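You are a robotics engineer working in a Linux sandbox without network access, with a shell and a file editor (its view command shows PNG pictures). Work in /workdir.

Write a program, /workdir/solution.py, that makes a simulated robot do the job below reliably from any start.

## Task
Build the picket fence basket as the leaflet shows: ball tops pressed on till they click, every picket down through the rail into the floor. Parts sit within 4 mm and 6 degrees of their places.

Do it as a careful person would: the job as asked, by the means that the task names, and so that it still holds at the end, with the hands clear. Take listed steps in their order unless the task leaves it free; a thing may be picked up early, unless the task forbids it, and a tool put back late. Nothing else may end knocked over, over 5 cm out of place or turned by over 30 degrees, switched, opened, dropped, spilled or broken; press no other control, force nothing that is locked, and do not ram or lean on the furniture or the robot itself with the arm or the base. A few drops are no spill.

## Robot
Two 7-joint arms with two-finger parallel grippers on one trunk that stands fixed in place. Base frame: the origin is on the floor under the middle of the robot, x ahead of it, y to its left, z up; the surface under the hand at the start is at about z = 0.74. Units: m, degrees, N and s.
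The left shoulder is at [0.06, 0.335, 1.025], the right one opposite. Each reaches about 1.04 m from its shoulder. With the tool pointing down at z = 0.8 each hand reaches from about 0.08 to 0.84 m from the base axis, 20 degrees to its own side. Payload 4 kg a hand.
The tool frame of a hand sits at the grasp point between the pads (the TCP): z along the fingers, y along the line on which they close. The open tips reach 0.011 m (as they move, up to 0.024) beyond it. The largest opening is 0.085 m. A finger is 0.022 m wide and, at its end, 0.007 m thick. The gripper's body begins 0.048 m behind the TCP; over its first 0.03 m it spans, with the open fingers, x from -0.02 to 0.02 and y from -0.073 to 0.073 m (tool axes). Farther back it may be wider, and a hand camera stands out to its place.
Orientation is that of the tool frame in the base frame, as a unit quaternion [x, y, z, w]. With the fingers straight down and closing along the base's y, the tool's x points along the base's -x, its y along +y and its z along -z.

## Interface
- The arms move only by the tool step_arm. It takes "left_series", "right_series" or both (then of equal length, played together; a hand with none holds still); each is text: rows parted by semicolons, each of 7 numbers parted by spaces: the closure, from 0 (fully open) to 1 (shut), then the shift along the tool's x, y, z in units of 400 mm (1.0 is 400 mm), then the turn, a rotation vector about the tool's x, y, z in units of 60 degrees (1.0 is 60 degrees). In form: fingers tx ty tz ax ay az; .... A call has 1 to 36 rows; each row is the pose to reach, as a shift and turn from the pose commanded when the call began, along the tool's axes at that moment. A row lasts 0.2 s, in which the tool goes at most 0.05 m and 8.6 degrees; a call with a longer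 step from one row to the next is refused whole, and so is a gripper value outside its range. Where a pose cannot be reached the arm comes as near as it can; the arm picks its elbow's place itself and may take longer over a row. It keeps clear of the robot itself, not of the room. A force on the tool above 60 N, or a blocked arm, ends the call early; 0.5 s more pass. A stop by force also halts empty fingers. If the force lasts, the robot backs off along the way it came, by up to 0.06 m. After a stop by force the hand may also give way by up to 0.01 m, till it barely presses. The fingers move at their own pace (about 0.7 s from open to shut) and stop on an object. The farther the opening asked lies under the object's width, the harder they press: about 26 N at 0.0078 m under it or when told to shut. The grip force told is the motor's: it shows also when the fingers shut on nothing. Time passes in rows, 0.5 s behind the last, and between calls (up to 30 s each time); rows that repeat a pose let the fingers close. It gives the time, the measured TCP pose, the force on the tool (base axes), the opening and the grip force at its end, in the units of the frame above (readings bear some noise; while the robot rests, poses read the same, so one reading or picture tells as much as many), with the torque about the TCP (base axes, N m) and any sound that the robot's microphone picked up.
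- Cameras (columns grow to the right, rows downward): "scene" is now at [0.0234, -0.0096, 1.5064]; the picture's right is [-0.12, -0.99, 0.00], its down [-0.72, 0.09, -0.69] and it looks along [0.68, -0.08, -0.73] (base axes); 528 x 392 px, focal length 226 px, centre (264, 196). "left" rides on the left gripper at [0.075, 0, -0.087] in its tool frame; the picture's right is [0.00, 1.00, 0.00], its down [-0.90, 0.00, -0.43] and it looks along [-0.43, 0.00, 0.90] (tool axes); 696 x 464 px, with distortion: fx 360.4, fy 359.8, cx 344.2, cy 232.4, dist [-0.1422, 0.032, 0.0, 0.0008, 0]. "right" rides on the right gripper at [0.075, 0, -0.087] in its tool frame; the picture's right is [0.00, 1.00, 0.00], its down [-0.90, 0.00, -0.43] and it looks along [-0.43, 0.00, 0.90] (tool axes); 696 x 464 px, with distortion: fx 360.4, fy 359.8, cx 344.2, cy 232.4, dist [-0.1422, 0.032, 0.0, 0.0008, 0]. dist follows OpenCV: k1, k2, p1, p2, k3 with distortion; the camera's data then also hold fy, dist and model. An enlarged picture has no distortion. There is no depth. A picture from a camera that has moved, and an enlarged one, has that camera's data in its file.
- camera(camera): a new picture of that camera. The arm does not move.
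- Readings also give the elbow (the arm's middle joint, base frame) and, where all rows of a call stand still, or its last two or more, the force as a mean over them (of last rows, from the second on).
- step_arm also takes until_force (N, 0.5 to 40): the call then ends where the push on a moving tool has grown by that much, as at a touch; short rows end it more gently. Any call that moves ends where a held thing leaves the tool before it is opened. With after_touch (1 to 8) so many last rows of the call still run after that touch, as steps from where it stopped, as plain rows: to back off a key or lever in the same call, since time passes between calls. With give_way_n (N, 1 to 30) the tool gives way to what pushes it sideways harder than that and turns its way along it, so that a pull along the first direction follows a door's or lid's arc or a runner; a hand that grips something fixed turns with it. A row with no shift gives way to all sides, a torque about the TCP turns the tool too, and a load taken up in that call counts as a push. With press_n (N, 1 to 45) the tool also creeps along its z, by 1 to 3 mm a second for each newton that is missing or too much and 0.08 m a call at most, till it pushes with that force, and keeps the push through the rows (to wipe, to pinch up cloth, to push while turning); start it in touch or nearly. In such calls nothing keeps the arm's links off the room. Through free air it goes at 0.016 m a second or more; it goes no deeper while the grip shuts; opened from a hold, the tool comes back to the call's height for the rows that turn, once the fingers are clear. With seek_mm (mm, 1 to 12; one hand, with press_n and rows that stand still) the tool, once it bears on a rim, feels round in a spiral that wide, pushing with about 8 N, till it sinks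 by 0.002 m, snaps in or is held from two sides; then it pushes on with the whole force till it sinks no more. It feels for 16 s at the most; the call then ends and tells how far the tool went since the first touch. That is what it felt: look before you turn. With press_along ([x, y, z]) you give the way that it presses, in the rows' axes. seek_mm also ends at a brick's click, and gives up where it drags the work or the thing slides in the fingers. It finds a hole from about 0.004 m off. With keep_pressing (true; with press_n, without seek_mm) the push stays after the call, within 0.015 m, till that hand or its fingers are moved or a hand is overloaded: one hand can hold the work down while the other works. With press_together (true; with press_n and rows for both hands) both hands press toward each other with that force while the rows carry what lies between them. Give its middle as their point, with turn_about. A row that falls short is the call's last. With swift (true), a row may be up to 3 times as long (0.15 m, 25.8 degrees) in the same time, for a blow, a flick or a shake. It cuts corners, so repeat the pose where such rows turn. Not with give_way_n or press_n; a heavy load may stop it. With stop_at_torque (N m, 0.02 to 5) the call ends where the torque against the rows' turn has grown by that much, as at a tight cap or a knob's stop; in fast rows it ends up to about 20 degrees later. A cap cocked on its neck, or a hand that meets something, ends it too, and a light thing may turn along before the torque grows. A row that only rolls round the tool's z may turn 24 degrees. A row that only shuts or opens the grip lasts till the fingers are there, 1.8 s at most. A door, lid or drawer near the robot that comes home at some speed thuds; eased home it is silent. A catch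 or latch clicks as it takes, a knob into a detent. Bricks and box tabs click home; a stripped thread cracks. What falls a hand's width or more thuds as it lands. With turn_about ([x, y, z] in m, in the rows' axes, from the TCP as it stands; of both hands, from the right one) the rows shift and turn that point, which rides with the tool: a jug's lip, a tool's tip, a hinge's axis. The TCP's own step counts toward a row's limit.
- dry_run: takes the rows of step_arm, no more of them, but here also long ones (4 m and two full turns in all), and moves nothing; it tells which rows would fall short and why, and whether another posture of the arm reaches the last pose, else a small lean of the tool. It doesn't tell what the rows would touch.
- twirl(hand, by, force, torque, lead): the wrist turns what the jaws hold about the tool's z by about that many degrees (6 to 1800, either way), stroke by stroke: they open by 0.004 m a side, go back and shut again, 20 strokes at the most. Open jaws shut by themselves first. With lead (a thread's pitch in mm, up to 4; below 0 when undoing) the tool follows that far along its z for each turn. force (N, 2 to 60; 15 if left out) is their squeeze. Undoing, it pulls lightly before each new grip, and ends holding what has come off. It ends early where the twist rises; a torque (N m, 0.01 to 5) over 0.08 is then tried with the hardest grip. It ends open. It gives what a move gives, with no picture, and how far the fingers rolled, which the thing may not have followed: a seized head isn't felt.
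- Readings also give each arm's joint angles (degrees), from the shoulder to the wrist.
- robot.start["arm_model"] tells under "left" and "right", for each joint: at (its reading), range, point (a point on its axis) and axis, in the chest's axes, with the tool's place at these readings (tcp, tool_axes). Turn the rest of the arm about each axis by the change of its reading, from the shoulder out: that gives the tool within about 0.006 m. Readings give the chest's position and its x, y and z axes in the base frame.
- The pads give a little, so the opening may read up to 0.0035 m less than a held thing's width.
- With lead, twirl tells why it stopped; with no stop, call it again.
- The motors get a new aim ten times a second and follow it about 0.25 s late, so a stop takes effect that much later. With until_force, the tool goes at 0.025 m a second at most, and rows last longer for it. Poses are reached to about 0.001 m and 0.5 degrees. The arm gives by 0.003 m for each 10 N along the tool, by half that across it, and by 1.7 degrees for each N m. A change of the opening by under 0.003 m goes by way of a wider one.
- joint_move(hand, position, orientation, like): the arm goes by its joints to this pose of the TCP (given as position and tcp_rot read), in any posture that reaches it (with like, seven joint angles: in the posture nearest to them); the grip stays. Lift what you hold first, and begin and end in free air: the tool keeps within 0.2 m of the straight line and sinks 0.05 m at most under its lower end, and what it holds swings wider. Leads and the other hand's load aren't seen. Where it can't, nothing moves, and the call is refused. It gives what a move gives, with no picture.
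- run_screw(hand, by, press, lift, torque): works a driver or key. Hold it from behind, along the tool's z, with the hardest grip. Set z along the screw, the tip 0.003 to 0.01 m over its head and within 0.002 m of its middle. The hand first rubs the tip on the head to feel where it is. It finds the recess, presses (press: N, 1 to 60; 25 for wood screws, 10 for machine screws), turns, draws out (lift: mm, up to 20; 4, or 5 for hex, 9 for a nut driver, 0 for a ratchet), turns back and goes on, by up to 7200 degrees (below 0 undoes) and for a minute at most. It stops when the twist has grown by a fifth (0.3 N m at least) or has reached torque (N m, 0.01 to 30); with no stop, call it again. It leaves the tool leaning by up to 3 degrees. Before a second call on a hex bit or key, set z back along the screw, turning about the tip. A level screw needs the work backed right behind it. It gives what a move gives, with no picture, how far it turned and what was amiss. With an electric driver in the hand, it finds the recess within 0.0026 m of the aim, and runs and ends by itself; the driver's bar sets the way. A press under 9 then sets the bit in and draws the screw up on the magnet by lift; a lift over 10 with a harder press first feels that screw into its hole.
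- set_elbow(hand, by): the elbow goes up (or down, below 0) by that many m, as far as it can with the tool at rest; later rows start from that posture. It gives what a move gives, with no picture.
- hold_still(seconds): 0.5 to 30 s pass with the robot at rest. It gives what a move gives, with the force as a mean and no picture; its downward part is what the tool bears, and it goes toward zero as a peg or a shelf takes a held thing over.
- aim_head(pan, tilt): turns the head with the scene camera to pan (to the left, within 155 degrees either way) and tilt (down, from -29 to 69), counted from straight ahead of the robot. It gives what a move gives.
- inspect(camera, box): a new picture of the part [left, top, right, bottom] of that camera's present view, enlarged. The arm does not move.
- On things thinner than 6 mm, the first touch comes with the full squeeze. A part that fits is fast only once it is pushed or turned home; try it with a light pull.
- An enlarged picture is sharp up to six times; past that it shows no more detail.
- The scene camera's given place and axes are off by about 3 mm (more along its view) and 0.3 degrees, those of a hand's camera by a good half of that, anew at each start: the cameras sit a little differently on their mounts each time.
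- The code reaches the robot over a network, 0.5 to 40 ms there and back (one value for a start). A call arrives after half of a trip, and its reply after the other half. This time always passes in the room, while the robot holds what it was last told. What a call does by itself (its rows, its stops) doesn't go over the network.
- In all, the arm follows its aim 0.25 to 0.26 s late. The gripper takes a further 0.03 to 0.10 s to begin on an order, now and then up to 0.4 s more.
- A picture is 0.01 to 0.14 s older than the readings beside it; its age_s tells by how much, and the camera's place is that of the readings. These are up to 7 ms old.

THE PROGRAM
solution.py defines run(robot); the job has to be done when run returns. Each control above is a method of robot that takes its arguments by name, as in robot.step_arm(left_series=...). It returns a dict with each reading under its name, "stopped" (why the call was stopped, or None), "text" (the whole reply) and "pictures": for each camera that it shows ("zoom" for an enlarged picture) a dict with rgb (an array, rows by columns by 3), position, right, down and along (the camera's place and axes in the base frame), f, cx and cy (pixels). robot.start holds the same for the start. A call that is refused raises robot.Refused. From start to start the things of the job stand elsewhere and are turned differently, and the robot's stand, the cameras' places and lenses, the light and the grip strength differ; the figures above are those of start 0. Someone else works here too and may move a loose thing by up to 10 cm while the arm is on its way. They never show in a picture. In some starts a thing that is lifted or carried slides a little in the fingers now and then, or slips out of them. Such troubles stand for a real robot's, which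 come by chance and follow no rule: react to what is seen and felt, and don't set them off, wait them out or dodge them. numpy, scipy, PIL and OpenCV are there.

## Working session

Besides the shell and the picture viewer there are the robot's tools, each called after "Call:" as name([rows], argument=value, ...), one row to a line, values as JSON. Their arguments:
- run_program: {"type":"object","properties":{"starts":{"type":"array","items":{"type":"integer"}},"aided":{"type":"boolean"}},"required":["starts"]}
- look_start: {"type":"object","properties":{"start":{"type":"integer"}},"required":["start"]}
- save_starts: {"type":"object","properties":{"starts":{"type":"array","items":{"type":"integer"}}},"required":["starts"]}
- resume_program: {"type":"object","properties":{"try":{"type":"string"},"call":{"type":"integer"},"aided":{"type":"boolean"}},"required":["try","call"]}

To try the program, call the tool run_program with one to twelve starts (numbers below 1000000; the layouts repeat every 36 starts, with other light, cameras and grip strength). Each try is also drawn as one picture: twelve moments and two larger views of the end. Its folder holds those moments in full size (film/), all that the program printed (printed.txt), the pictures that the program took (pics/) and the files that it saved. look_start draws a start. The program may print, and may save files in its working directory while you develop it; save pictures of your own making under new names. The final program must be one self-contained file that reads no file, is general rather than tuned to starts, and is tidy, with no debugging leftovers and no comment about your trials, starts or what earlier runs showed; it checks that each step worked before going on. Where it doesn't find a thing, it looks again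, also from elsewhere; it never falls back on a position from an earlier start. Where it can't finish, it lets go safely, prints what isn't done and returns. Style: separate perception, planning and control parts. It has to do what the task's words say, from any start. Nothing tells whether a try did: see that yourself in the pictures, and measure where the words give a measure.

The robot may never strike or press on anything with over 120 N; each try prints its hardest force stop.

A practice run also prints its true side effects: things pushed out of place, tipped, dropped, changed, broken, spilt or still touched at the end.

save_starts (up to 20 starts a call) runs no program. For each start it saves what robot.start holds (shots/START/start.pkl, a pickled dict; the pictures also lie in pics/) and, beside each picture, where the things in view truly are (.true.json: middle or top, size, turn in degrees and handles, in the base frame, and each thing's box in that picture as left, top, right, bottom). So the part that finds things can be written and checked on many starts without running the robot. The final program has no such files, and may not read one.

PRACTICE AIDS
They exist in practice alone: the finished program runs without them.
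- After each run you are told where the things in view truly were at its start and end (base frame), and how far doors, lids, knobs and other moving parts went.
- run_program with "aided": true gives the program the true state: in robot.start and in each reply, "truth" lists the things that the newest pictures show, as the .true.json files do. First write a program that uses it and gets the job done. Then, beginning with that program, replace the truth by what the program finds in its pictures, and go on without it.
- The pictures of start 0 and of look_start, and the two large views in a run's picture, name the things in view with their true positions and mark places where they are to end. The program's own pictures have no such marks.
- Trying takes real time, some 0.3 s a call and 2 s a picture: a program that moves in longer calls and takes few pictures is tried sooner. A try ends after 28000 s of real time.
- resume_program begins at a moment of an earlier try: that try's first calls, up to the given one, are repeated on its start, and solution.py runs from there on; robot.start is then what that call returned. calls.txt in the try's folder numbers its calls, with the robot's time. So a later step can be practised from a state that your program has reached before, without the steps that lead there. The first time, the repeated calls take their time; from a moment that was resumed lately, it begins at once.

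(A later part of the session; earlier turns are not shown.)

View /workdir/dev/m1.png

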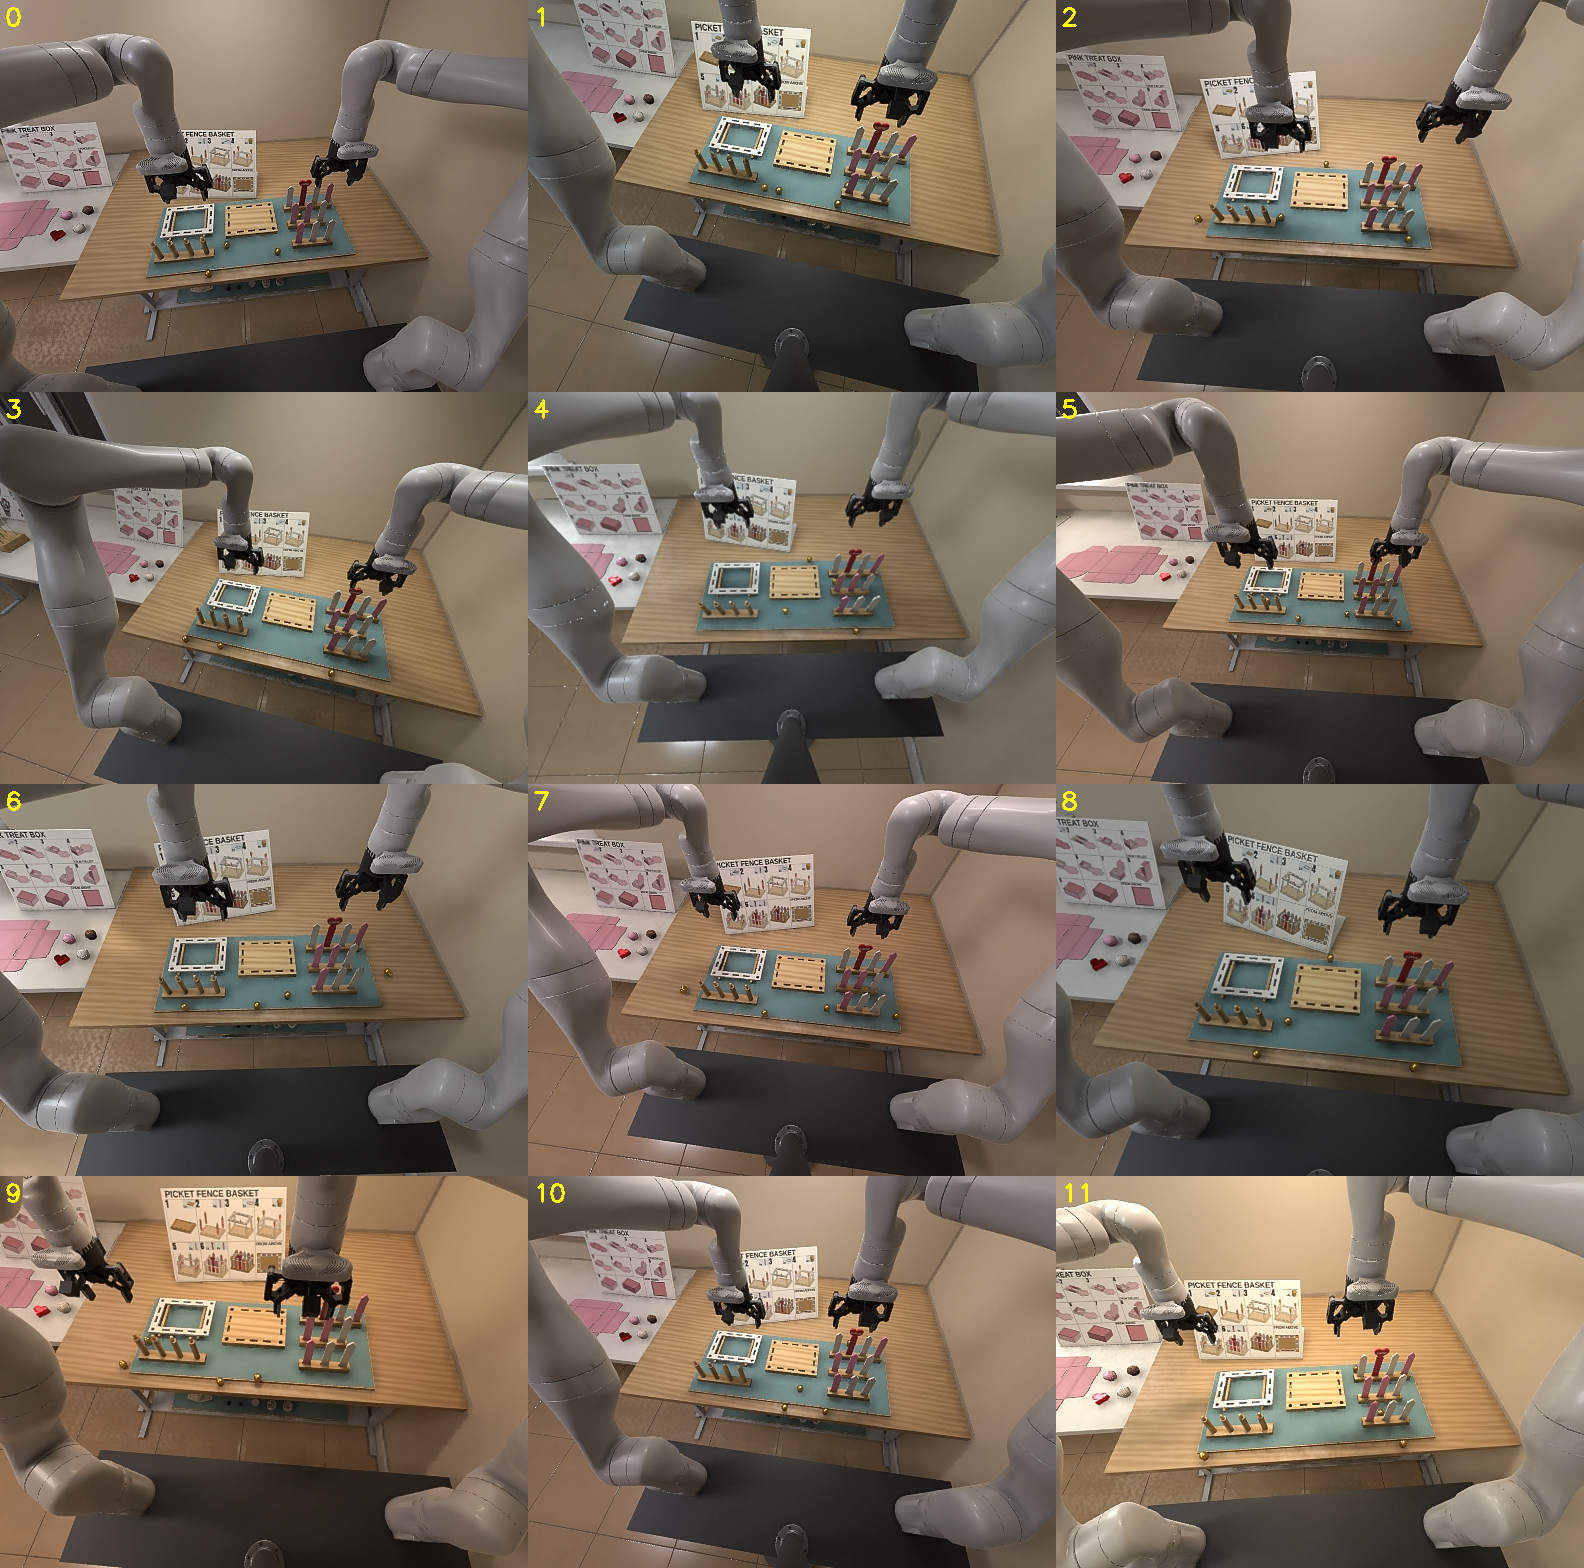

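```bash
cd /workdir; cat > solution.py <<'E'
def run(robot):
    r=robot.inspect(camera="scene", box=[155,5,295,110])
    print(r['text']); print({k:(v if k!='rgb' else v.shape) for k,v in r['pictures']['zoom'].items()})
    robot.inspect(camera="scene", box=[160,15,230,65])
    robot.inspect(camera="scene", box=[220,15,290,65])
    robot.inspect(camera="scene", box=[165,60,235,110])
    robot.inspect(camera="scene", box=[220,60,290,110])
    robot.inspect(camera="scene", box=[110,110,390,220])
    print([a for a in dir(robot) if not a.startswith('_')])
E
python3 - <<'E'
import json,glob,pickle
for s in range(36):
    T={}
    for f in glob.glob(f'shots/{s}/pics/*.true.json'):
        for t in json.load(open(f))['things']:
            T[(t['name'],tuple(t['centre']))]=t
    d=pickle.load(open(f'shots/{s}/start.pkl','rb'))
    print(s,[(k[0][:6],k[1],T[k]['yaw'],T[k]['tilt']) for k in sorted(T) if k[0] in('ball top','fence rail')],d['left_position'],d['right_position'],d['pictures']['scene']['f'],d['pictures']['left']['f'],d['pictures']['left']['rgb'].shape[:2], set(k[0] for k in T)-{'ball top','fence rail','fence picket','fence post','heart picket'})
E
```

```text
0 [('ball t', (0.59, -0.226, 0.767), 97.0, 0), ('fence ', (0.62, 0.23, 0.77), -90.0, 0)] [0.437, 0.143, 1.0879] [0.473, -0.2679, 1.06] 226.0 360.4 (464, 696) set()
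1 [('ball t', (0.374, 0.137, 0.767), 121.0, 0), ('fence ', (0.57, 0.33, 0.77), -90.0, 0)] [0.4965, 0.2205, 1.0399] [0.4496, -0.0968, 1.0699] 245.0 360.4 (464, 696) set()
2 [('ball t', (0.362, 0.451, 0.755), 13.0, 0), ('fence ', (0.52, 0.28, 0.77), -90.0, 0)] [0.4433, 0.1222, 1.0459] [0.4689, -0.2747, 1.0748] 234.0 360.4 (464, 696) set()
3 [('ball t', (0.332, 0.401, 0.755), -2.0, 0), ('fence ', (0.57, 0.28, 0.77), -90.0, 0)] [0.5027, 0.2061, 1.0114] [0.5072, -0.1955, 1.0144] 214.3 360.4 (464, 696) set()
4 [('ball t', (0.317, 0.017, 0.767), 38.0, 0), ('fence ', (0.47, 0.23, 0.77), -90.0, 0)] [0.5125, 0.1804, 1.0267] [0.4879, -0.2396, 1.0503] 202.5 360.4 (464, 696) set()
5 [('ball t', (0.455, -0.085, 0.767), 157.0, 0), ('fence ', (0.62, 0.28, 0.77), -90.0, 0)] [0.4076, 0.2126, 1.0924] [0.505, -0.2007, 1.0222] 203.0 360.4 (464, 696) set()
6 [('ball t', (0.391, -0.085, 0.767), 166.0, 0), ('fence ', (0.57, 0.23, 0.77), -90.0, 0)] [0.4402, 0.133, 1.0832] [0.4811, -0.2534, 1.0679] 244.8 360.4 (464, 696) set()
7 [('ball t', (0.378, 0.474, 0.751), -75.0, 83), ('fence ', (0.52, 0.28, 0.77), -90.0, 0)] [0.547, 0.3067, 0.9937] [0.5145, -0.1751, 1.0004] 217.7 360.4 (464, 696) set()
8 [('ball t', (0.236, -0.221, 0.755), 137.0, 0), ('fence ', (0.47, 0.28, 0.77), -90.0, 0)] [0.4749, 0.264, 1.077] [0.4373, -0.1422, 1.0548] 273.8 360.4 (464, 696) set()
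9 [('ball t', (0.424, 0.481, 0.755), -96.0, 0), ('fence ', (0.62, 0.33, 0.77), -90.0, 0)] [0.4693, 0.4159, 1.0071] [0.374, -0.0405, 1.0969] 274.1 360.4 (464, 696) set()
10 [('ball t', (0.33, 0.081, 0.755), 148.0, 0), ('fence ', (0.57, 0.33, 0.77), -90.0, 0)] [0.492, 0.2307, 0.9968] [0.4498, -0.0959, 1.0717] 219.3 360.4 (464, 696) set()
11 [('ball t', (0.582, -0.181, 0.767), 101.0, 0), ('fence ', (0.52, 0.23, 0.77), -90.0, 0)] [0.54, 0.319, 0.9983] [0.443, -0.1236, 1.0989] 244.1 360.4 (464, 696) set()
12 [('ball t', (0.356, 0.243, 0.767), 122.0, 0), ('fence ', (0.57, 0.33, 0.77), -90.0, 0)] [0.4568, 0.2942, 1.0475] [0.4411, -0.1297, 1.0943] 208.8 360.4 (464, 696) set()
13 [('ball t', (0.394, 0.039, 0.767), 174.0, 0), ('fence ', (0.52, 0.28, 0.77), -90.0, 0)] [0.4891, 0.237, 1.0252] [0.4836, -0.2481, 1.0279] 264.0 360.4 (464, 696) set()
14 [('ball t', (0.275, 0.358, 0.755), 8.0, 0), ('fence ', (0.52, 0.23, 0.77), -90.0, 0)] [0.5141, 0.1761, 1.0403] [0.419, -0.1896, 1.0759] 252.5 360.4 (464, 696) set()
15 [('ball t', (0.406, 0.131, 0.767), 121.0, 0), ('fence ', (0.52, 0.18, 0.77), -90.0, 0)] [0.5319, 0.1112, 1.0148] [0.4836, -0.2488, 1.0087] 206.1 360.4 (464, 696) set()
16 [('ball t', (0.41, 0.324, 0.767), -52.0, 0), ('fence ', (0.52, 0.28, 0.77), -90.0, 0)] [0.4558, 0.2962, 1.0637] [0.4332, -0.1545, 1.0905] 220.2 360.4 (464, 696) set()
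17 [('ball t', (0.323, 0.443, 0.755), -14.0, 0), ('fence ', (0.52, 0.28, 0.77), -90.0, 0)] [0.4316, 0.1584, 1.1004] [0.5106, -0.1846, 1.0153] 248.9 360.4 (464, 696) set()
18 [('ball t', (0.226, -0.084, 0.755), -133.0, 0), ('fence ', (0.47, 0.28, 0.77), -90.0, 0)] [0.4829, 0.2495, 1.0115] [0.4798, -0.2559, 1.023] 198.6 360.4 (464, 696) set()
19 [('ball t', (0.36, 0.158, 0.767), -179.0, 0), ('fence ', (0.47, 0.23, 0.77), -90.0, 0)] [0.5133, 0.1785, 1.0476] [0.4705, -0.2726, 1.0062] 223.6 360.4 (464, 696) set()
20 [('ball t', (0.375, -0.004, 0.767), 86.0, 0), ('fence ', (0.57, 0.38, 0.77), -90.0, 0)] [0.4555, 0.2957, 1.0602] [0.3751, -0.0267, 1.0239] 264.9 360.4 (464, 696) set()
21 [('ball t', (0.598, -0.111, 0.767), 71.0, 0), ('fence ', (0.52, 0.28, 0.77), -90.0, 0)] [0.4235, 0.1789, 1.098] [0.4392, -0.1363, 1.0804] 263.9 360.4 (464, 696) set()
22 [('ball t', (0.231, -0.046, 0.755), 56.0, 0), ('fence ', (0.47, 0.33, 0.77), -90.0, 0)] [0.4139, 0.1997, 1.0841] [0.5273, -0.1303, 1.0284] 252.1 360.4 (464, 696) set()
23 [('ball t', (0.284, 0.196, 0.767), 139.0, 0), ('fence ', (0.47, 0.33, 0.77), -90.0, 0)] [0.5069, 0.3691, 1.0501] [0.3753, -0.0263, 1.0506] 255.6 360.4 (464, 696) set()
24 [('ball t', (0.432, -0.243, 0.767), 44.0, 0), ('fence ', (0.47, 0.23, 0.77), -90.0, 0)] [0.4564, 0.0562, 0.9952] [0.4339, -0.3277, 1.0905] 241.1 360.4 (464, 696) set()
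25 [('ball t', (0.326, 0.058, 0.767), 167.0, 0), ('fence ', (0.52, 0.28, 0.77), -90.0, 0)] [0.5256, 0.2344, 1.0054] [0.4339, -0.1524, 1.0523] 274.5 360.4 (464, 696) set()
26 [('ball t', (0.354, 0.062, 0.767), 121.0, 0), ('fence ', (0.57, 0.18, 0.77), -90.0, 0)] [0.4442, 0.1183, 1.0527] [0.5296, -0.3358, 1.0013] 240.2 360.4 (464, 696) set()
27 [('ball t', (0.565, 0.007, 0.767), 116.0, 0), ('fence ', (0.47, 0.38, 0.77), -90.0, 0)] [0.5074, 0.3684, 1.0312] [0.4516, -0.0861, 1.0609] 204.2 360.4 (464, 696) set()
28 [('ball t', (0.306, 0.116, 0.767), 18.0, 0), ('fence ', (0.52, 0.33, 0.77), -90.0, 0)] [0.473, 0.2677, 1.0425] [0.4367, -0.1443, 1.0609] 273.8 360.4 (464, 696) set()
29 [('ball t', (0.393, 0.486, 0.751), -172.0, 80), ('fence ', (0.52, 0.28, 0.77), -90.0, 0)] [0.4377, 0.1412, 1.0567] [0.4191, -0.1898, 1.0676] 197.7 360.4 (464, 696) set()
30 [('ball t', (0.415, 0.344, 0.767), -23.0, 0), ('fence ', (0.62, 0.33, 0.77), -90.0, 0)] [0.4795, 0.2561, 1.0737] [0.5289, -0.1248, 1.0192] 221.3 360.4 (464, 696) set()
31 [('ball t', (0.753, -0.123, 0.751), -117.0, 83), ('fence ', (0.57, 0.18, 0.77), -90.0, 0)] [0.4461, 0.11, 1.084] [0.4497, -0.3052, 1.0687] 255.1 360.4 (464, 696) set()
32 [('ball t', (0.382, 0.295, 0.755), -99.0, 0), ('fence ', (0.62, 0.33, 0.77), -90.0, 0)] [0.4922, 0.3294, 1.0689] [0.5316, -0.1127, 1.0085] 236.9 360.4 (464, 696) set()
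33 [('ball t', (0.304, -0.044, 0.767), 39.0, 0), ('fence ', (0.52, 0.28, 0.77), -90.0, 0)] [0.4141, 0.1999, 1.102] [0.492, -0.2312, 1.062] 230.7 360.4 (464, 696) set()
34 [('ball t', (0.261, 0.119, 0.767), -66.0, 0), ('fence ', (0.47, 0.28, 0.77), -90.0, 0)] [0.4803, 0.2549, 1.0543] [0.5058, -0.1987, 1.0381] 263.5 360.4 (464, 696) set()
35 [('ball t', (0.325, 0.062, 0.767), 40.0, 0), ('fence ', (0.52, 0.33, 0.77), -90.0, 0)] [0.5066, 0.4924, 1.0369] [0.4544, -0.0702, 1.0527] 252.5 360.4 (464, 696) set()
```

Call:
run_program(starts=[9])

```text
start 9: the program ran to its end; ended at 0 s after 6 calls; force stops 0; side effects: none; picture: runs/003_start9/film.png
truly, at the start (base frame, m): fence rail middle [0.62, 0.33, 0.77], turned -90.0 degrees; fence post middle [0.46, 0.411, 0.813], turned -90.0 degrees; fence post middle [0.46, 0.357, 0.813], turned -90.0 degrees; fence post middle [0.46, 0.303, 0.813], turned -90.0 degrees; fence post middle [0.46, 0.249, 0.813], turned -90.0 degrees; fence picket middle [0.552, -0.145, 0.822], turned -90.0 degrees; heart picket middle [0.641, -0.145, 0.836], turned -90.0 degrees; fence picket middle [0.462, -0.09, 0.822], turned -90.0 degrees; fence picket middle [0.552, -0.09, 0.822], turned -90.0 degrees; fence picket middle [0.642, -0.09, 0.822], turned -90.0 degrees; fence picket middle [0.642, -0.255, 0.822], turned -90.0 degrees; fence picket middle [0.462, -0.2, 0.822], turned -90.0 degrees; fence picket middle [0.552, -0.2, 0.822], turned -90.0 degrees; fence picket middle [0.642, -0.2, 0.822], turned -90.0 degrees; fence picket middle [0.462, -0.145, 0.822], turned -90.0 degrees; ball top middle [0.424, 0.481, 0.755], turned -96.0 degrees
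truly, at the end (base frame, m): fence rail middle [0.62, 0.33, 0.77], turned -90.0 degrees; fence post middle [0.46, 0.411, 0.813], turned -90.0 degrees; fence post middle [0.46, 0.357, 0.813], turned -90.0 degrees; fence post middle [0.46, 0.303, 0.813], turned -90.0 degrees; fence post middle [0.46, 0.249, 0.813], turned -90.0 degrees; fence picket middle [0.552, -0.145, 0.822], turned -90.0 degrees; heart picket middle [0.641, -0.145, 0.836], turned -90.0 degrees; fence picket middle [0.462, -0.09, 0.822], turned -90.0 degrees; fence picket middle [0.552, -0.09, 0.822], turned -90.0 degrees; fence picket middle [0.642, -0.09, 0.822], turned -90.0 degrees; fence picket middle [0.642, -0.255, 0.822], turned -90.0 degrees; fence picket middle [0.462, -0.2, 0.822], turned -90.0 degrees; fence picket middle [0.552, -0.2, 0.822], turned -90.0 degrees; fence picket middle [0.642, -0.2, 0.822], turned -90.0 degrees; fence picket middle [0.462, -0.145, 0.822], turned -90.0 degrees; ball top middle [0.424, 0.481, 0.755], turned -96.0 degrees
3.73 times; it has an f, cx and cy of its own
{'position': array([0.0103, 0.0055, 1.4893]), 'right': array([ 0.0824, -0.9966,  0.    ]), 'down': array([-0.8637, -0.0714, -0.499 ]), 'along': array([ 0.4973,  0.0411, -0.8666]), 'f': 1023.2, 'cx': 409.6, 'cy': 713.1, 'age_s': 0.104, 'rgb': (392, 528, 3)}
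['Refused', 'start']
```

```bash
cd /workdir; ls -R runs/003_start9; cat runs/003_start9/calls.txt; python3 - <<'E'
import cv2,glob,numpy as np
f=sorted(glob.glob('runs/003_start9/pics/*zoom*.png')); print(f)
ims=[cv2.imread(a) for a in f]
cv2.imwrite('dev/a.png',np.vstack([np.hstack(ims[1:3]+ims[:1]),np.hstack(ims[3:6])]))
E
```

```text
runs/003_start9:
calls.txt
film
film.png
pics
printed.txt
solution.py

runs/003_start9/film:
00_0s.png
01_0s.png
02_0s.png
03_0s.png
04_0s.png
05_0s.png
06_0s.png
07_0s.png
08_0s.png
09_0s.png
10_0s.png
11_0s.png

runs/003_start9/pics:
000_left.json
000_left.png
000_right.json
000_right.png
000_scene.json
000_scene.png
001_zoom.json
001_zoom.png
002_zoom.json
002_zoom.png
003_zoom.json
003_zoom.png
004_zoom.json
004_zoom.png
005_zoom.json
005_zoom.png
006_zoom.json
006_zoom.png
1 0.0 s inspect
2 0.0 s inspect
3 0.1 s inspect
4 0.1 s inspect
5 0.1 s inspect
6 0.1 s inspect
['runs/003_start9/pics/001_zoom.png', 'runs/003_start9/pics/002_zoom.png', 'runs/003_start9/pics/003_zoom.png', 'runs/003_start9/pics/004_zoom.png', 'runs/003_start9/pics/005_zoom.png', 'runs/003_start9/pics/006_zoom.png']
```

View /workdir/dev/a.png

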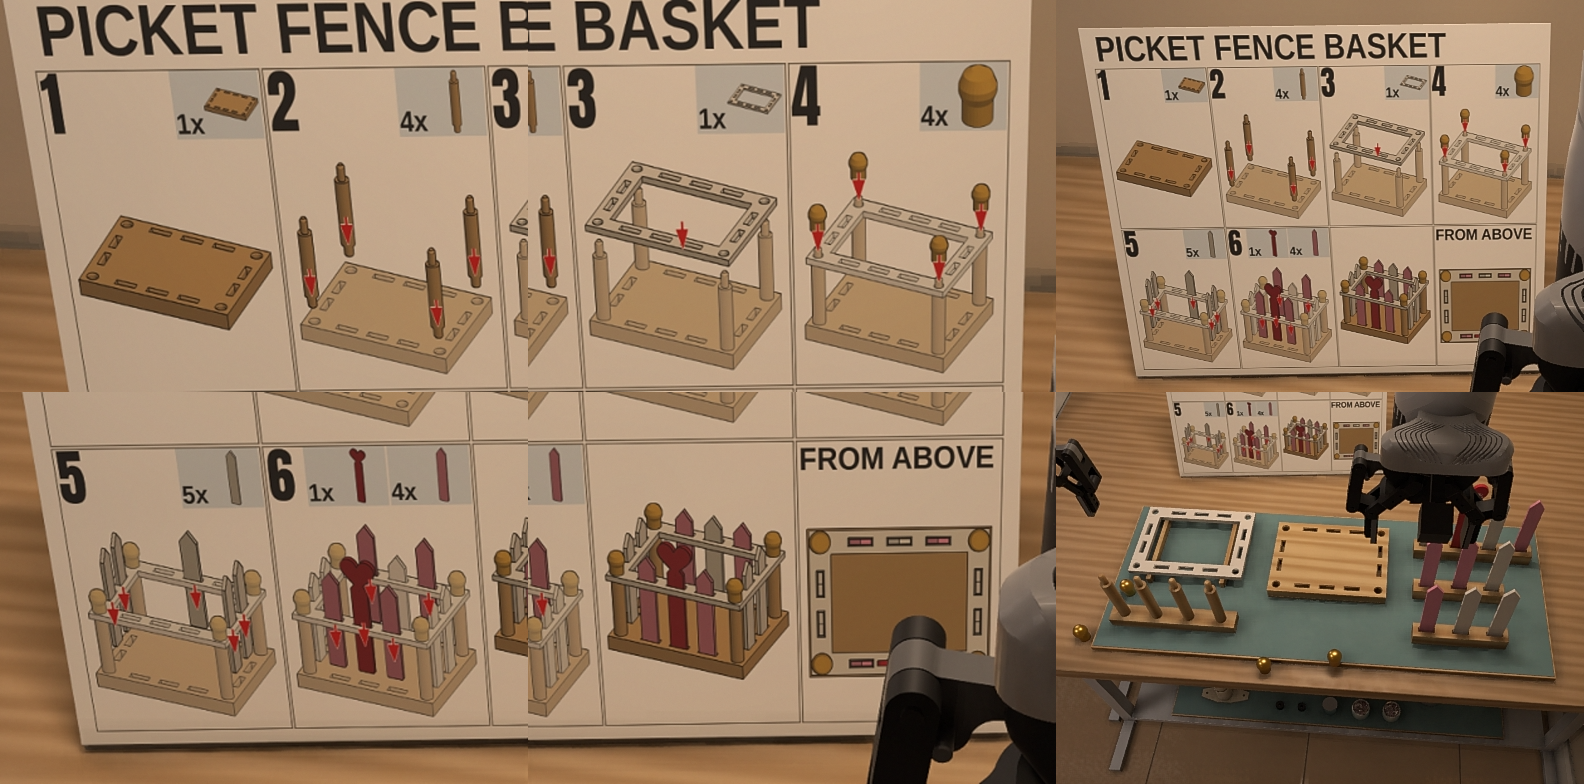

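```bash
cd /workdir; cat > dev/ortho.py <<'E'
import pickle,sys,numpy as np,cv2,json,glob
ims=[]
for s in range(36):
    p=pickle.load(open(f'shots/{s}/start.pkl','rb'))['pictures']['scene']
    T=[t for f in glob.glob(f'shots/{s}/pics/*.true.json') for t in json.load(open(f))['things'] if t['name']=='fence rail'][0]
    cx,cy=T['centre'][0],T['centre'][1]-0.23
    xs=cx+np.arange(0.25,-0.35,-0.003); ys=cy+np.arange(0.55,-0.6,-0.003)
    X,Y=np.meshgrid(xs,ys,indexing='ij'); P=np.dstack([X,Y,X*0+0.765])-p['position']
    z=P@p['along']; u=p['cx']+p['f']*(P@p['right'])/z; v=p['cy']+p['f']*(P@p['down'])/z
    im=cv2.remap(p['rgb'][:,:,::-1].copy(),u.astype('f4'),v.astype('f4'),cv2.INTER_CUBIC)
    cv2.putText(im,str(s),(5,20),0,0.6,(0,255,255),2); ims.append(im)
cv2.imwrite('dev/a.png',np.vstack([np.hstack(ims[i:i+4]) for i in range(0,36,4)]))
E
python3 dev/ortho.py
cat > dev/base.py <<'E'
import numpy as np, time, pickle
from scipy.spatial.transform import Rotation as Rot
def down(yaw=0.):
    return Rot.from_euler('z',yaw,degrees=True).as_matrix()@np.diag([-1.,1,-1])
class Arm:
    def __init__(s,robot,side):
        s.robot=robot; s.side=side; s.r=robot.start; s.g=0.
    @property
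    def p(s): return np.array(s.r[s.side+'_position'])
    @property
    def R(s): return Rot.from_quat(s.r[s.side+'_tcp_rot']).as_matrix()
    def move(s,p=None,R=None,g=None,step=0.04,ang=8.,hold=0,**kw):
        p=s.p if p is None else np.array(p); R=s.R if R is None else R
        if g is not None: s.g=g
        d=s.R.T@(p-s.p); w=Rot.from_matrix(s.R.T@R).as_rotvec(degrees=True)
        n=max(1,int(np.ceil(max(np.linalg.norm(d)/step,np.linalg.norm(w)/ang))))
        rows=[[s.g,*(d*i/n/0.4),*(w*i/n/60)] for i in range(1,n+1)]
        rows+=[rows[-1]]*hold
        t=time.time()
        s.r=s.robot.step_arm(**{s.side+'_series':';'.join(' '.join('%.6f'%v for v in r) for r in rows)},**kw)
        s.show('%.1fs'%(time.time()-t),p,R)
        return s.r
    def show(s,tag,p=None,R=None):
        r=s.r;k=s.side
        print(k,tag,'t',r['time_s'],'p',r[k+'_position'],'err',None if p is None else np.round((s.p-p)*1000,1),None if R is None else np.round(Rot.from_matrix(s.R@R.T).as_rotvec(degrees=True),2),'F',r[k+'_ft_force'],'T',r[k+'_ft_torque'],'w',r[k+'_grip_width'],r[k+'_gripper_force'],r[k+'_joint angles'],r['stopped'],list(r.get('pictures',{})))
E
cat dev/base.py - > solution.py <<'E'
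def run(robot):
    L=Arm(robot,'left'); R=Arm(robot,'right')
    r=L.move([0.6,0.03,0.93],down(0)); print(r['text']); print(r.keys()); print(r.get('truth'))
    r=L.move([0.6,0.03,0.93],down(0))
    t=time.time(); r=robot.camera(camera='left'); print(time.time()-t, r['text'], r.keys())
    t=time.time(); r=robot.inspect(camera='left',box=[174,60,522,292]); print(time.time()-t,r['text'])
    L.move([0.6,0.23,0.93],down(0)); robot.camera(camera='left')
    L.move([0.36,0.2,0.87],down(0)); robot.camera(camera='left')
    robot.inspect(camera='left',box=[174,116,522,348])
    R.move([0.5,-0.25,1.0],down(0))
    R.move([0.5,-0.25,1.0],down(45))
    R.move([0.5,-0.25,1.0],down(90)); robot.camera(camera='right')
    R.move([0.5,-0.25,1.0],down(0))
    R.move([0.5,-0.25,1.0],down(-45))
    R.move([0.5,-0.25,1.0],down(-90))
    L.move([0.36,0.2,1.0],down(0))
    for a in (45,90,0,-45,-90,-180): L.move([0.5,0.2,1.0],down(a))
E
```

```text
(no output)
```

View /workdir/dev/a.png

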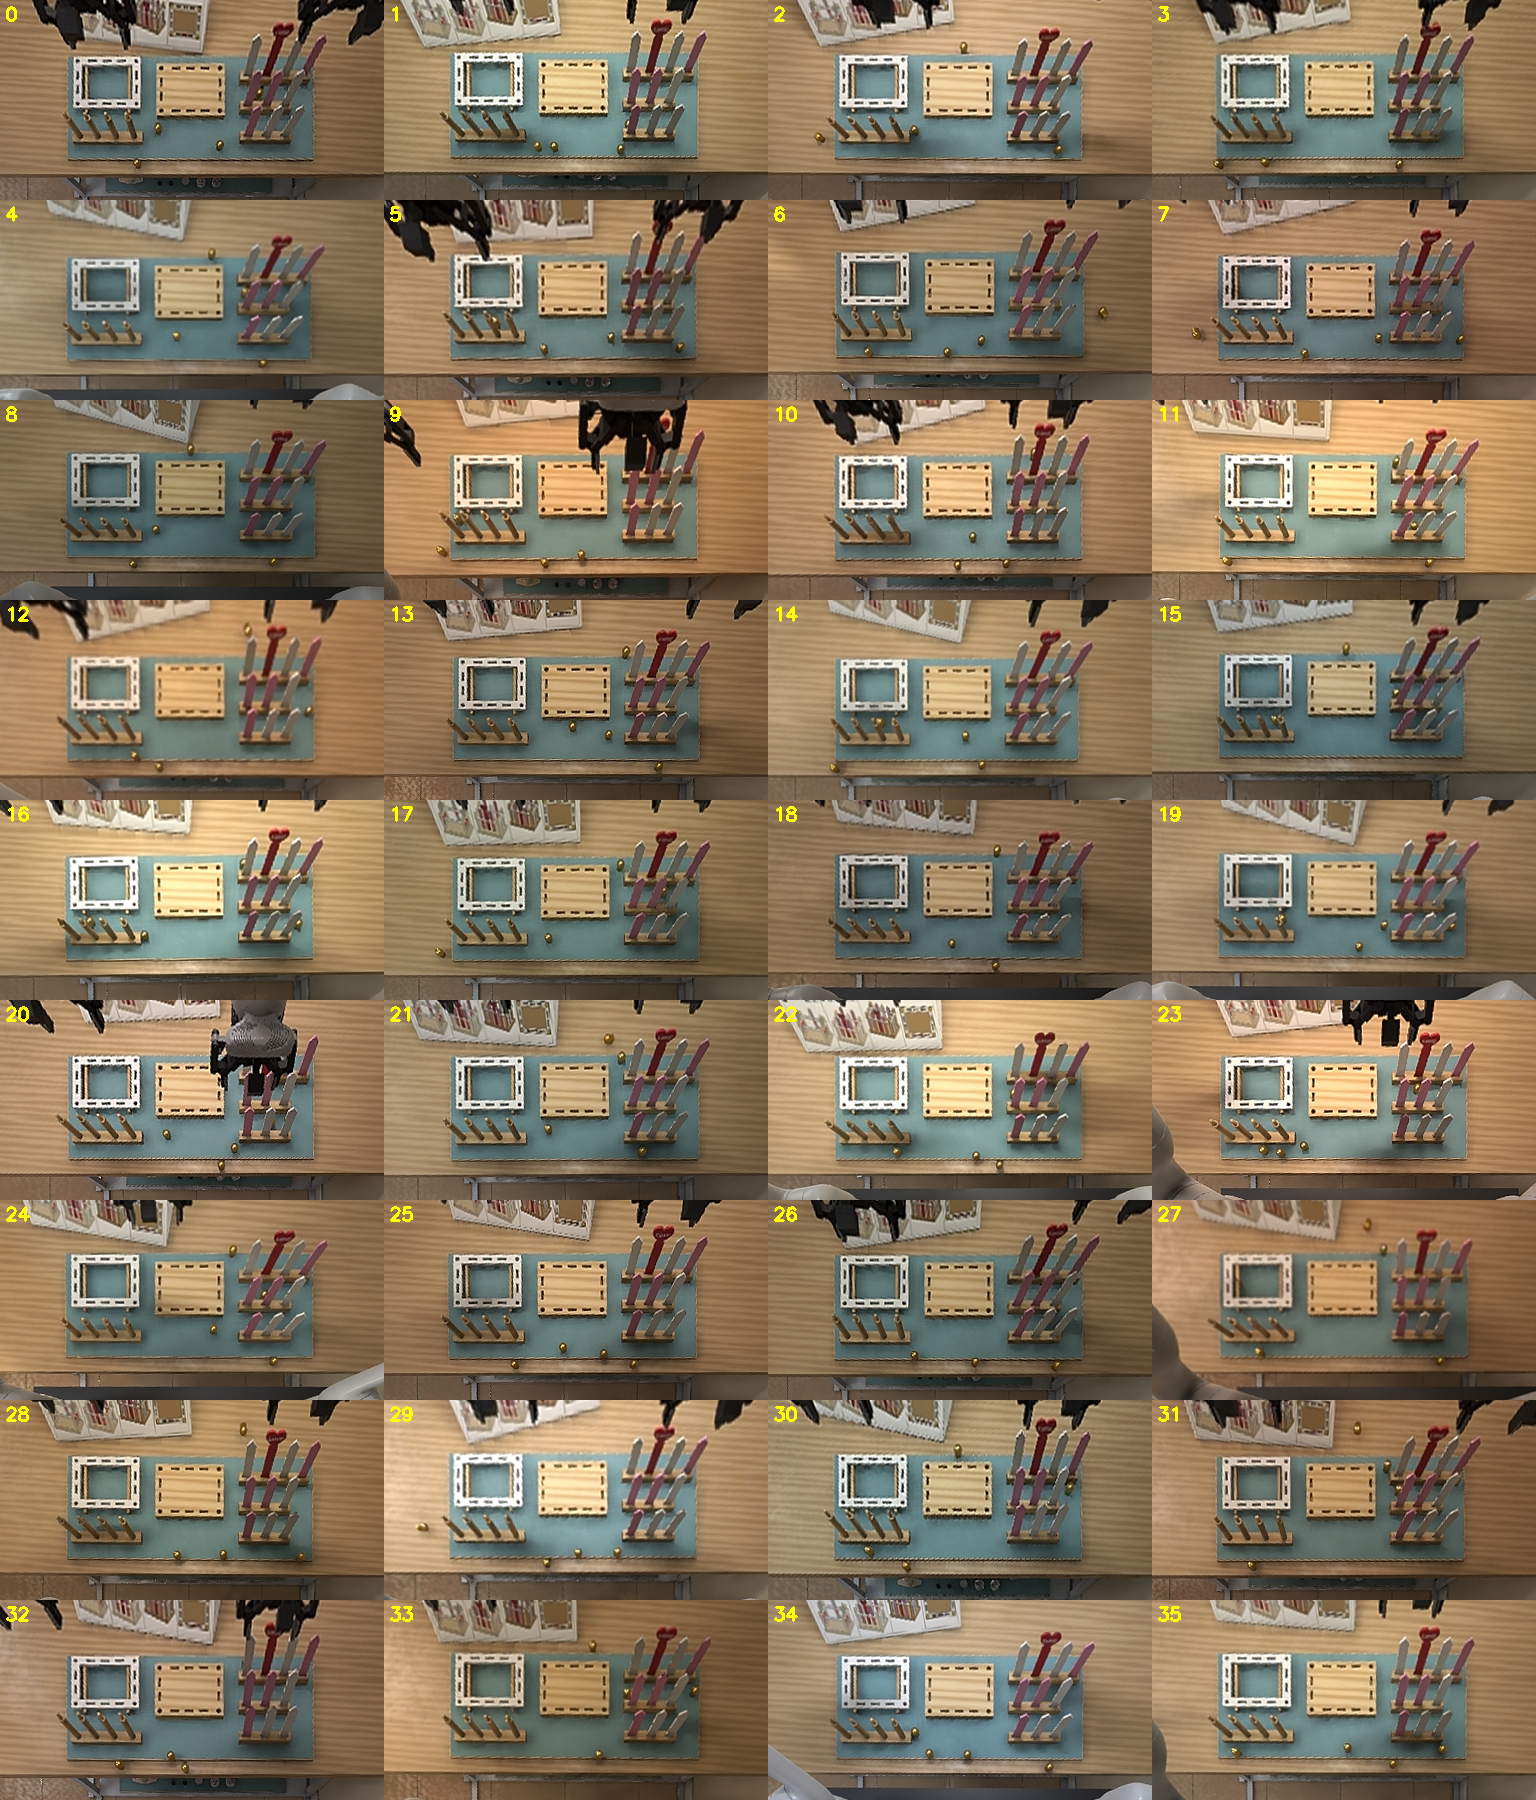

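Call:
run_program(starts=[0], aided=true)

```text
start 0: the program ran to its end; ended at 28 s after 23 calls; force stops 0; side effects: none; picture: runs/004_start0/film.png
truly, at the start (base frame, m): fence rail middle [0.62, 0.23, 0.77], turned -90.0 degrees; fence post middle [0.46, 0.311, 0.813], turned -90.0 degrees; fence post middle [0.46, 0.257, 0.813], turned -90.0 degrees; fence post middle [0.46, 0.203, 0.813], turned -90.0 degrees; fence post middle [0.46, 0.149, 0.813], turned -90.0 degrees; fence picket middle [0.552, -0.245, 0.822], turned -90.0 degrees; heart picket middle [0.641, -0.245, 0.836], turned -90.0 degrees; fence picket middle [0.462, -0.19, 0.822], turned -90.0 degrees; fence picket middle [0.552, -0.19, 0.822], turned -90.0 degrees; fence picket middle [0.642, -0.19, 0.822], turned -90.0 degrees; fence picket middle [0.642, -0.355, 0.822], turned -90.0 degrees; fence picket middle [0.462, -0.3, 0.822], turned -90.0 degrees; fence picket middle [0.552, -0.3, 0.822], turned -90.0 degrees; fence picket middle [0.642, -0.3, 0.822], turned -90.0 degrees; fence picket middle [0.462, -0.245, 0.822], turned -90.0 degrees; ball top middle [0.59, -0.226, 0.767], turned 97.0 degrees
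truly, at the end (base frame, m): fence rail middle [0.62, 0.23, 0.77], turned -90.0 degrees; fence post middle [0.46, 0.311, 0.813], turned -90.0 degrees; fence post middle [0.46, 0.257, 0.813], turned -90.0 degrees; fence post middle [0.46, 0.203, 0.813], turned -90.0 degrees; fence post middle [0.46, 0.149, 0.813], turned -90.0 degrees; fence picket middle [0.552, -0.245, 0.822], turned -90.0 degrees; heart picket middle [0.641, -0.245, 0.836], turned -90.0 degrees; fence picket middle [0.462, -0.19, 0.822], turned -90.0 degrees; fence picket middle [0.552, -0.19, 0.822], turned -90.0 degrees; fence picket middle [0.642, -0.19, 0.822], turned -90.0 degrees; fence picket middle [0.642, -0.355, 0.822], turned -90.0 degrees; fence picket middle [0.462, -0.3, 0.822], turned -90.0 degrees; fence picket middle [0.552, -0.3, 0.822], turned -90.0 degrees; fence picket middle [0.642, -0.3, 0.822], turned -90.0 degrees; fence picket middle [0.462, -0.245, 0.822], turned -90.0 degrees; ball top middle [0.59, -0.226, 0.767], turned 97.0 degrees
[]
right 0.9s t 7.6 p [0.5, -0.2496, 0.9978] err [ 0.   0.4 -2.2] [0. 0. 0.] F [0.7, 0.2, 0.2] T [0.03, -0.02, 0.01] w 0.0851 0.0 [-30.2, 39.3, -72.0, 87.6, 37.6, 80.7, 135.8] None []
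right 1.1s t 9.4 p [0.499, -0.2496, 1.0015] err [-1.   0.4  1.5] [0.   0.   0.03] F [0.0, 0.2, -0.5] T [-0.03, -0.01, -0.03] w 0.0851 0.0 [-32.2, 47.2, -85.2, 87.3, 47.0, 88.4, 172.6] None []
right 0.9s t 10.8 p [0.4992, -0.2499, 1.0004] err [-0.8  0.1  0.4] [  0.08  -0.41 -22.84] F [-0.7, 0.0, 0.9] T [0.0, -0.01, 0.01] w 0.0851 0.0 [-25.2, 72.1, -118.4, 88.1, 71.3, 117.4, 175.3] None []
right 1.8s t 13.1 p [0.5002, -0.2503, 1.0009] err [ 0.2 -0.3  0.9] [-0.11  0.23 -0.34] F [1.2, 0.3, -0.9] T [0.0, 0.03, 0.0] w 0.0851 0.0 [-31.2, 56.8, -97.7, 86.9, 56.8, 98.3, 119.3] None []
right 1.9s t 14.9 p [0.4996, -0.2496, 1.0007] err [-0.4  0.4  0.7] [-0.04 -0.11  0.33] F [-0.1, -0.7, 0.3] T [0.02, -0.01, -0.02] w 0.0851 0.0 [-32.3, 49.7, -88.6, 87.4, 49.8, 90.5, 80.5] None []
right 1.7s t 16.6 p [0.5012, -0.2498, 0.9995] err [ 1.2  0.2 -0.5] [ 0.16  0.   -0.  ] F [-0.7, -0.4, -0.2] T [-0.01, 0.02, -0.02] w 0.0851 0.1 [-31.6, 43.2, -78.7, 87.2, 42.3, 84.2, 41.9] None []
left 0.8s t 18.0 p [0.3605, 0.2, 1.0001] err [0.5 0.  0.1] [-0.11 -0.23  0.11] F [-0.1, 0.4, -1.3] T [0.01, -0.02, -0.01] w 0.0852 0.1 [-8.6, 8.1, -35.8, 108.5, 5.2, 64.8, 150.8] None []
left 1.3s t 19.7 p [0.5026, 0.1996, 0.9992] err [ 2.6 -0.4 -0.8] [ 0.12  0.3  -0.08] F [0.4, 0.4, -0.8] T [0.0, 0.01, -0.02] w 0.0852 0.1 [1.7, 25.1, -22.0, 85.2, 9.7, 72.0, 110.2] None []
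left 1.5s t 21.4 p [0.4986, 0.2005, 0.9999] err [-1.4  0.5 -0.1] [0.08 0.08 0.  ] F [-0.2, -0.5, -0.4] T [0.02, -0.02, -0.01] w 0.0852 0.0 [7.9, 23.3, -12.5, 86.4, 5.2, 71.0, 68.9] None []
left 1.6s t 24.4 p [0.5006, 0.1995, 0.9994] err [ 0.6 -0.5 -0.6] [ 0.23  0.   -0.11] F [0.0, -0.5, -0.3] T [0.04, 0.03, -0.03] w 0.0852 0.1 [-5.3, 26.6, -33.4, 85.6, 15.2, 72.4, 150.1] None []
left 1.0s t 26.1 p [0.5002, 0.2004, 1.0012] err [0.2 0.4 1.2] [-0.24 -0.27 -0.03] F [0.0, 0.8, -0.5] T [-0.02, -0.01, -0.01] w 0.0852 0.1 [-23.0, 40.0, -71.5, 85.3, 38.1, 81.6, 175.3] None []
left 1.6s t 27.6 p [0.4985, 0.1996, 0.9996] err [-1.5 -0.4 -0.4] [-0.24 -0.08 18.64] F [0.3, 0.4, 0.6] T [-0.01, 0.01, -0.02] w 0.0852 0.1 [-18.3, 72.3, -117.6, 85.7, 72.3, 117.4, 175.3] None []
left 0.6s t 28.4 p [0.4976, 0.2, 0.9999] err [-2.4  0.  -0.1] [ -0.13  -0.   108.07] F [0.8, 0.3, 0.2] T [-0.02, 0.04, -0.02] w 0.0852 0.0 [-18.3, 72.3, -117.6, 85.8, 72.2, 117.4, 175.6] None []
```

```bash
cd /workdir; head -c 2500 runs/004_start0/printed.txt; echo; grep -v "^\[{" runs/004_start0/printed.txt | sed -n 24,32p | cut -c1-500; ls runs/004_start0/pics/*.png; cat > dev/tile.py <<'E'
import cv2,sys,numpy as np,os
n=int(sys.argv[1]); sc=float(sys.argv[2])
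ims=[cv2.imread(a) for a in sys.argv[3:]]
H=max(i.shape[0] for i in ims); W=max(i.shape[1] for i in ims)
o=[]
for a,i in zip(sys.argv[3:],ims):
    c=np.zeros((H,W,3),'u1'); c[:i.shape[0],:i.shape[1]]=i
    c=cv2.resize(c,None,fx=sc,fy=sc,interpolation=cv2.INTER_AREA)
    cv2.putText(c,os.path.basename(a)[:-4],(3,14),0,0.45,(0,255,255),1); o.append(c)
while len(o)%n: o.append(o[0]*0)
cv2.imwrite('/workdir/dev/a.png',np.vstack([np.hstack(o[i:i+n]) for i in range(0,len(o),n)]))
E
python3 dev/tile.py 2 1 runs/004_start0/pics/00[1-9]*.png
```

```text
left 1.3s t 2.0 p [0.5995, 0.0297, 0.9302] err [-0.5 -0.3  0.2] [0.11 0.11 0.  ] F [1.2, 0.0, 1.0] T [0.04, 0.03, 0.0] w 0.0852 0.1 [19.2, 50.0, -24.7, 54.2, 19.0, 79.2, 140.6] None []
time_s: 2.0
left_position: [0.5995, 0.0297, 0.9302]
left_tcp_rot: [0.0, 1.0, 0.001, -0.001]
left_ft_force: [1.2, 0.0, 1.0]
left_ft_torque: [0.04, 0.03, 0.0]
left_grip_width: 0.0852
left_gripper_force: 0.1
left_joint angles: [19.2, 50.0, -24.7, 54.2, 19.0, 79.2, 140.6]
left_elbow: [0.3651, 0.2293, 1.2983]
right_position: [0.4729, -0.2678, 1.06]
right_tcp_rot: [0.0, 1.0, 0.0, 0.001]
right_ft_force: [0.0, 0.1, 0.5]
right_ft_torque: [0.03, 0.03, 0.04]
right_grip_width: 0.0851
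right_gripper_force: 0.1
right_joint angles: [-36.8, 33.6, -77.8, 84.7, 32.8, 87.6, 139.9]
right_elbow: [0.2349, -0.4757, 1.3779]
left joints allow a turn about the tool's z of: [40.0, -350.0]
chest position: [0.0, -0.0003, 1.0248]
chest axes: [[1.0, 0.0, 0.0], [0.0, 1.0, 0.0001], [0.0, -0.0001, 1.0]]
head pan, tilt: [-6.9, 46.7]
dict_keys(['stopped', 'text', 'time_s', 'left_position', 'left_tcp_rot', 'left_ft_force', 'left_ft_torque', 'left_grip_width', 'left_gripper_force', 'left_joint angles', 'left_elbow', 'right_position', 'right_tcp_rot', 'right_ft_force', 'right_ft_torque', 'right_grip_width', 'right_gripper_force', 'right_joint angles', 'right_elbow', "left joints allow a turn about the tool's z of", 'chest position', 'chest axes', 'head pan, tilt', 'truth', 'pictures'])
[{'name': 'fence rail', 'centre': [0.62, 0.23, 0.77], 'size': [0.2, 0.152, 0.008], 'yaw': -90.0, 'tilt': 0, 'foot_top_z': [0.766, 0.774]}, {'name': 'fence post', 'centre': [0.46, 0.311, 0.813], 'size': [0.018, 0.018, 0.116], 'yaw': -90.0, 'tilt': 0, 'foot_top_z': [0.755, 0.871]}, {'name': 'fence post', 'centre': [0.46, 0.257, 0.813], 'size': [0.018, 0.018, 0.116], 'yaw': -90.0, 'tilt': 0, 'foot_top_z': [0.755, 0.871]}, {'name': 'fence post', 'centre': [0.46, 0.203, 0.813], 'size': [0.018, 0.018, 0.116], 'yaw': -90.0, 'tilt': 0, 'foot_top_z': [0.755, 0.871]}, {'name': 'fence post', 'centre': [0.46, 0.149, 0.813], 'size': [0.018, 0.018, 0.116], 'yaw': -90.0, 'tilt': 0, 'foot_top_z': [0.755, 0.871]}, {'name': 'fence picket', 'centre': [0.552, -0.245, 0.822], 'size': [0.024, 0.005, 0.14], 'yaw': -90.0, 'tilt': 2, 'foot_top_z': [0.752, 0.892]}, {'name': 'heart picket', 'centre': [0.641, -0.245, 0.836], 'size': [0.05, 0.006, 0.167], 'yaw': -90.0, 'tilt': 1, 'foot_top_z': [0.752, 0.919]}, {'name': 'fence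 picket', 'centre': [0.462, -0.19, 0
left 0.6s t 2.7 p [0.6, 0.0301, 0.9302] err [0.  0.1 0.2] [0. 0. 0.] F [0.3, 0.0, 0.0] T [0.0, 0.05, 0.03] w 0.0852 0.1 [19.1, 50.0, -24.7, 54.3, 19.0, 79.0, 140.6] None []
1.1769585609436035 taken dict_keys(['stopped', 'text', 'taken', 'truth', 'pictures'])
0.829423189163208 1.86 times; it has an f, cx and cy of its own
left 0.9s t 4.3 p [0.5989, 0.2278, 0.9276] err [-1.1 -2.2 -2.4] [-0.23  0.    0.  ] F [-0.5, -0.9, -0.2] T [0.01, 0.01, 0.01] w 0.0852 0.0 [-4.0, 40.8, -27.3, 74.0, 18.4, 69.4, 156.0] None []
left 1.4s t 6.5 p [0.3599, 0.2018, 0.8713] err [-0.1  1.8  1.3] [ 0.   -0.11  0.11] F [0.0, 0.2, -1.0] T [-0.02, 0.0, 0.0] w 0.0852 0.0 [-1.1, 20.9, -30.5, 122.5, 16.4, 40.3, 139.6] None []
right 0.9s t 7.6 p [0.5, -0.2496, 0.9978] err [ 0.   0.4 -2.2] [0. 0. 0.] F [0.7, 0.2, 0.2] T [0.03, -0.02, 0.01] w 0.0851 0.0 [-30.2, 39.3, -72.0, 87.6, 37.6, 80.7, 135.8] None []
right 1.1s t 9.4 p [0.499, -0.2496, 1.0015] err [-1.   0.4  1.5] [0.   0.   0.03] F [0.0, 0.2, -0.5] T [-0.03, -0.01, -0.03] w 0.0851 0.0 [-32.2, 47.2, -85.2, 87.3, 47.0, 88.4, 172.6] None []
right 0.9s t 10.8 p [0.4992, -0.2499, 1.0004] err [-0.8  0.1  0.4] [  0.08  -0.41 -22.84] F [-0.7, 0.0, 0.9] T [0.0, -0.01, 0.01] w 0.0851 0.0 [-25.2, 72.1, -118.4, 88.1, 71.3, 117.4, 175.3] None []
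right 1.8s t 13.1 p [0.5002, -0.2503, 1.0009] err [ 0.2 -0.3  0.9] [-0.11  0.23 -0.34] F [1.2, 0.3, -0.9] T [0.0, 0.03, 0.0] w 0.0851 0.0 [-31.2, 56.8, -97.7, 86.9, 56.8, 98.3, 119.3] None []
runs/004_start0/pics/000_left.png
runs/004_start0/pics/000_right.png
runs/004_start0/pics/000_scene.png
runs/004_start0/pics/003_left.png
runs/004_start0/pics/004_zoom.png
runs/004_start0/pics/006_left.png
runs/004_start0/pics/009_left.png
runs/004_start0/pics/010_zoom.png
runs/004_start0/pics/014_right.png
```

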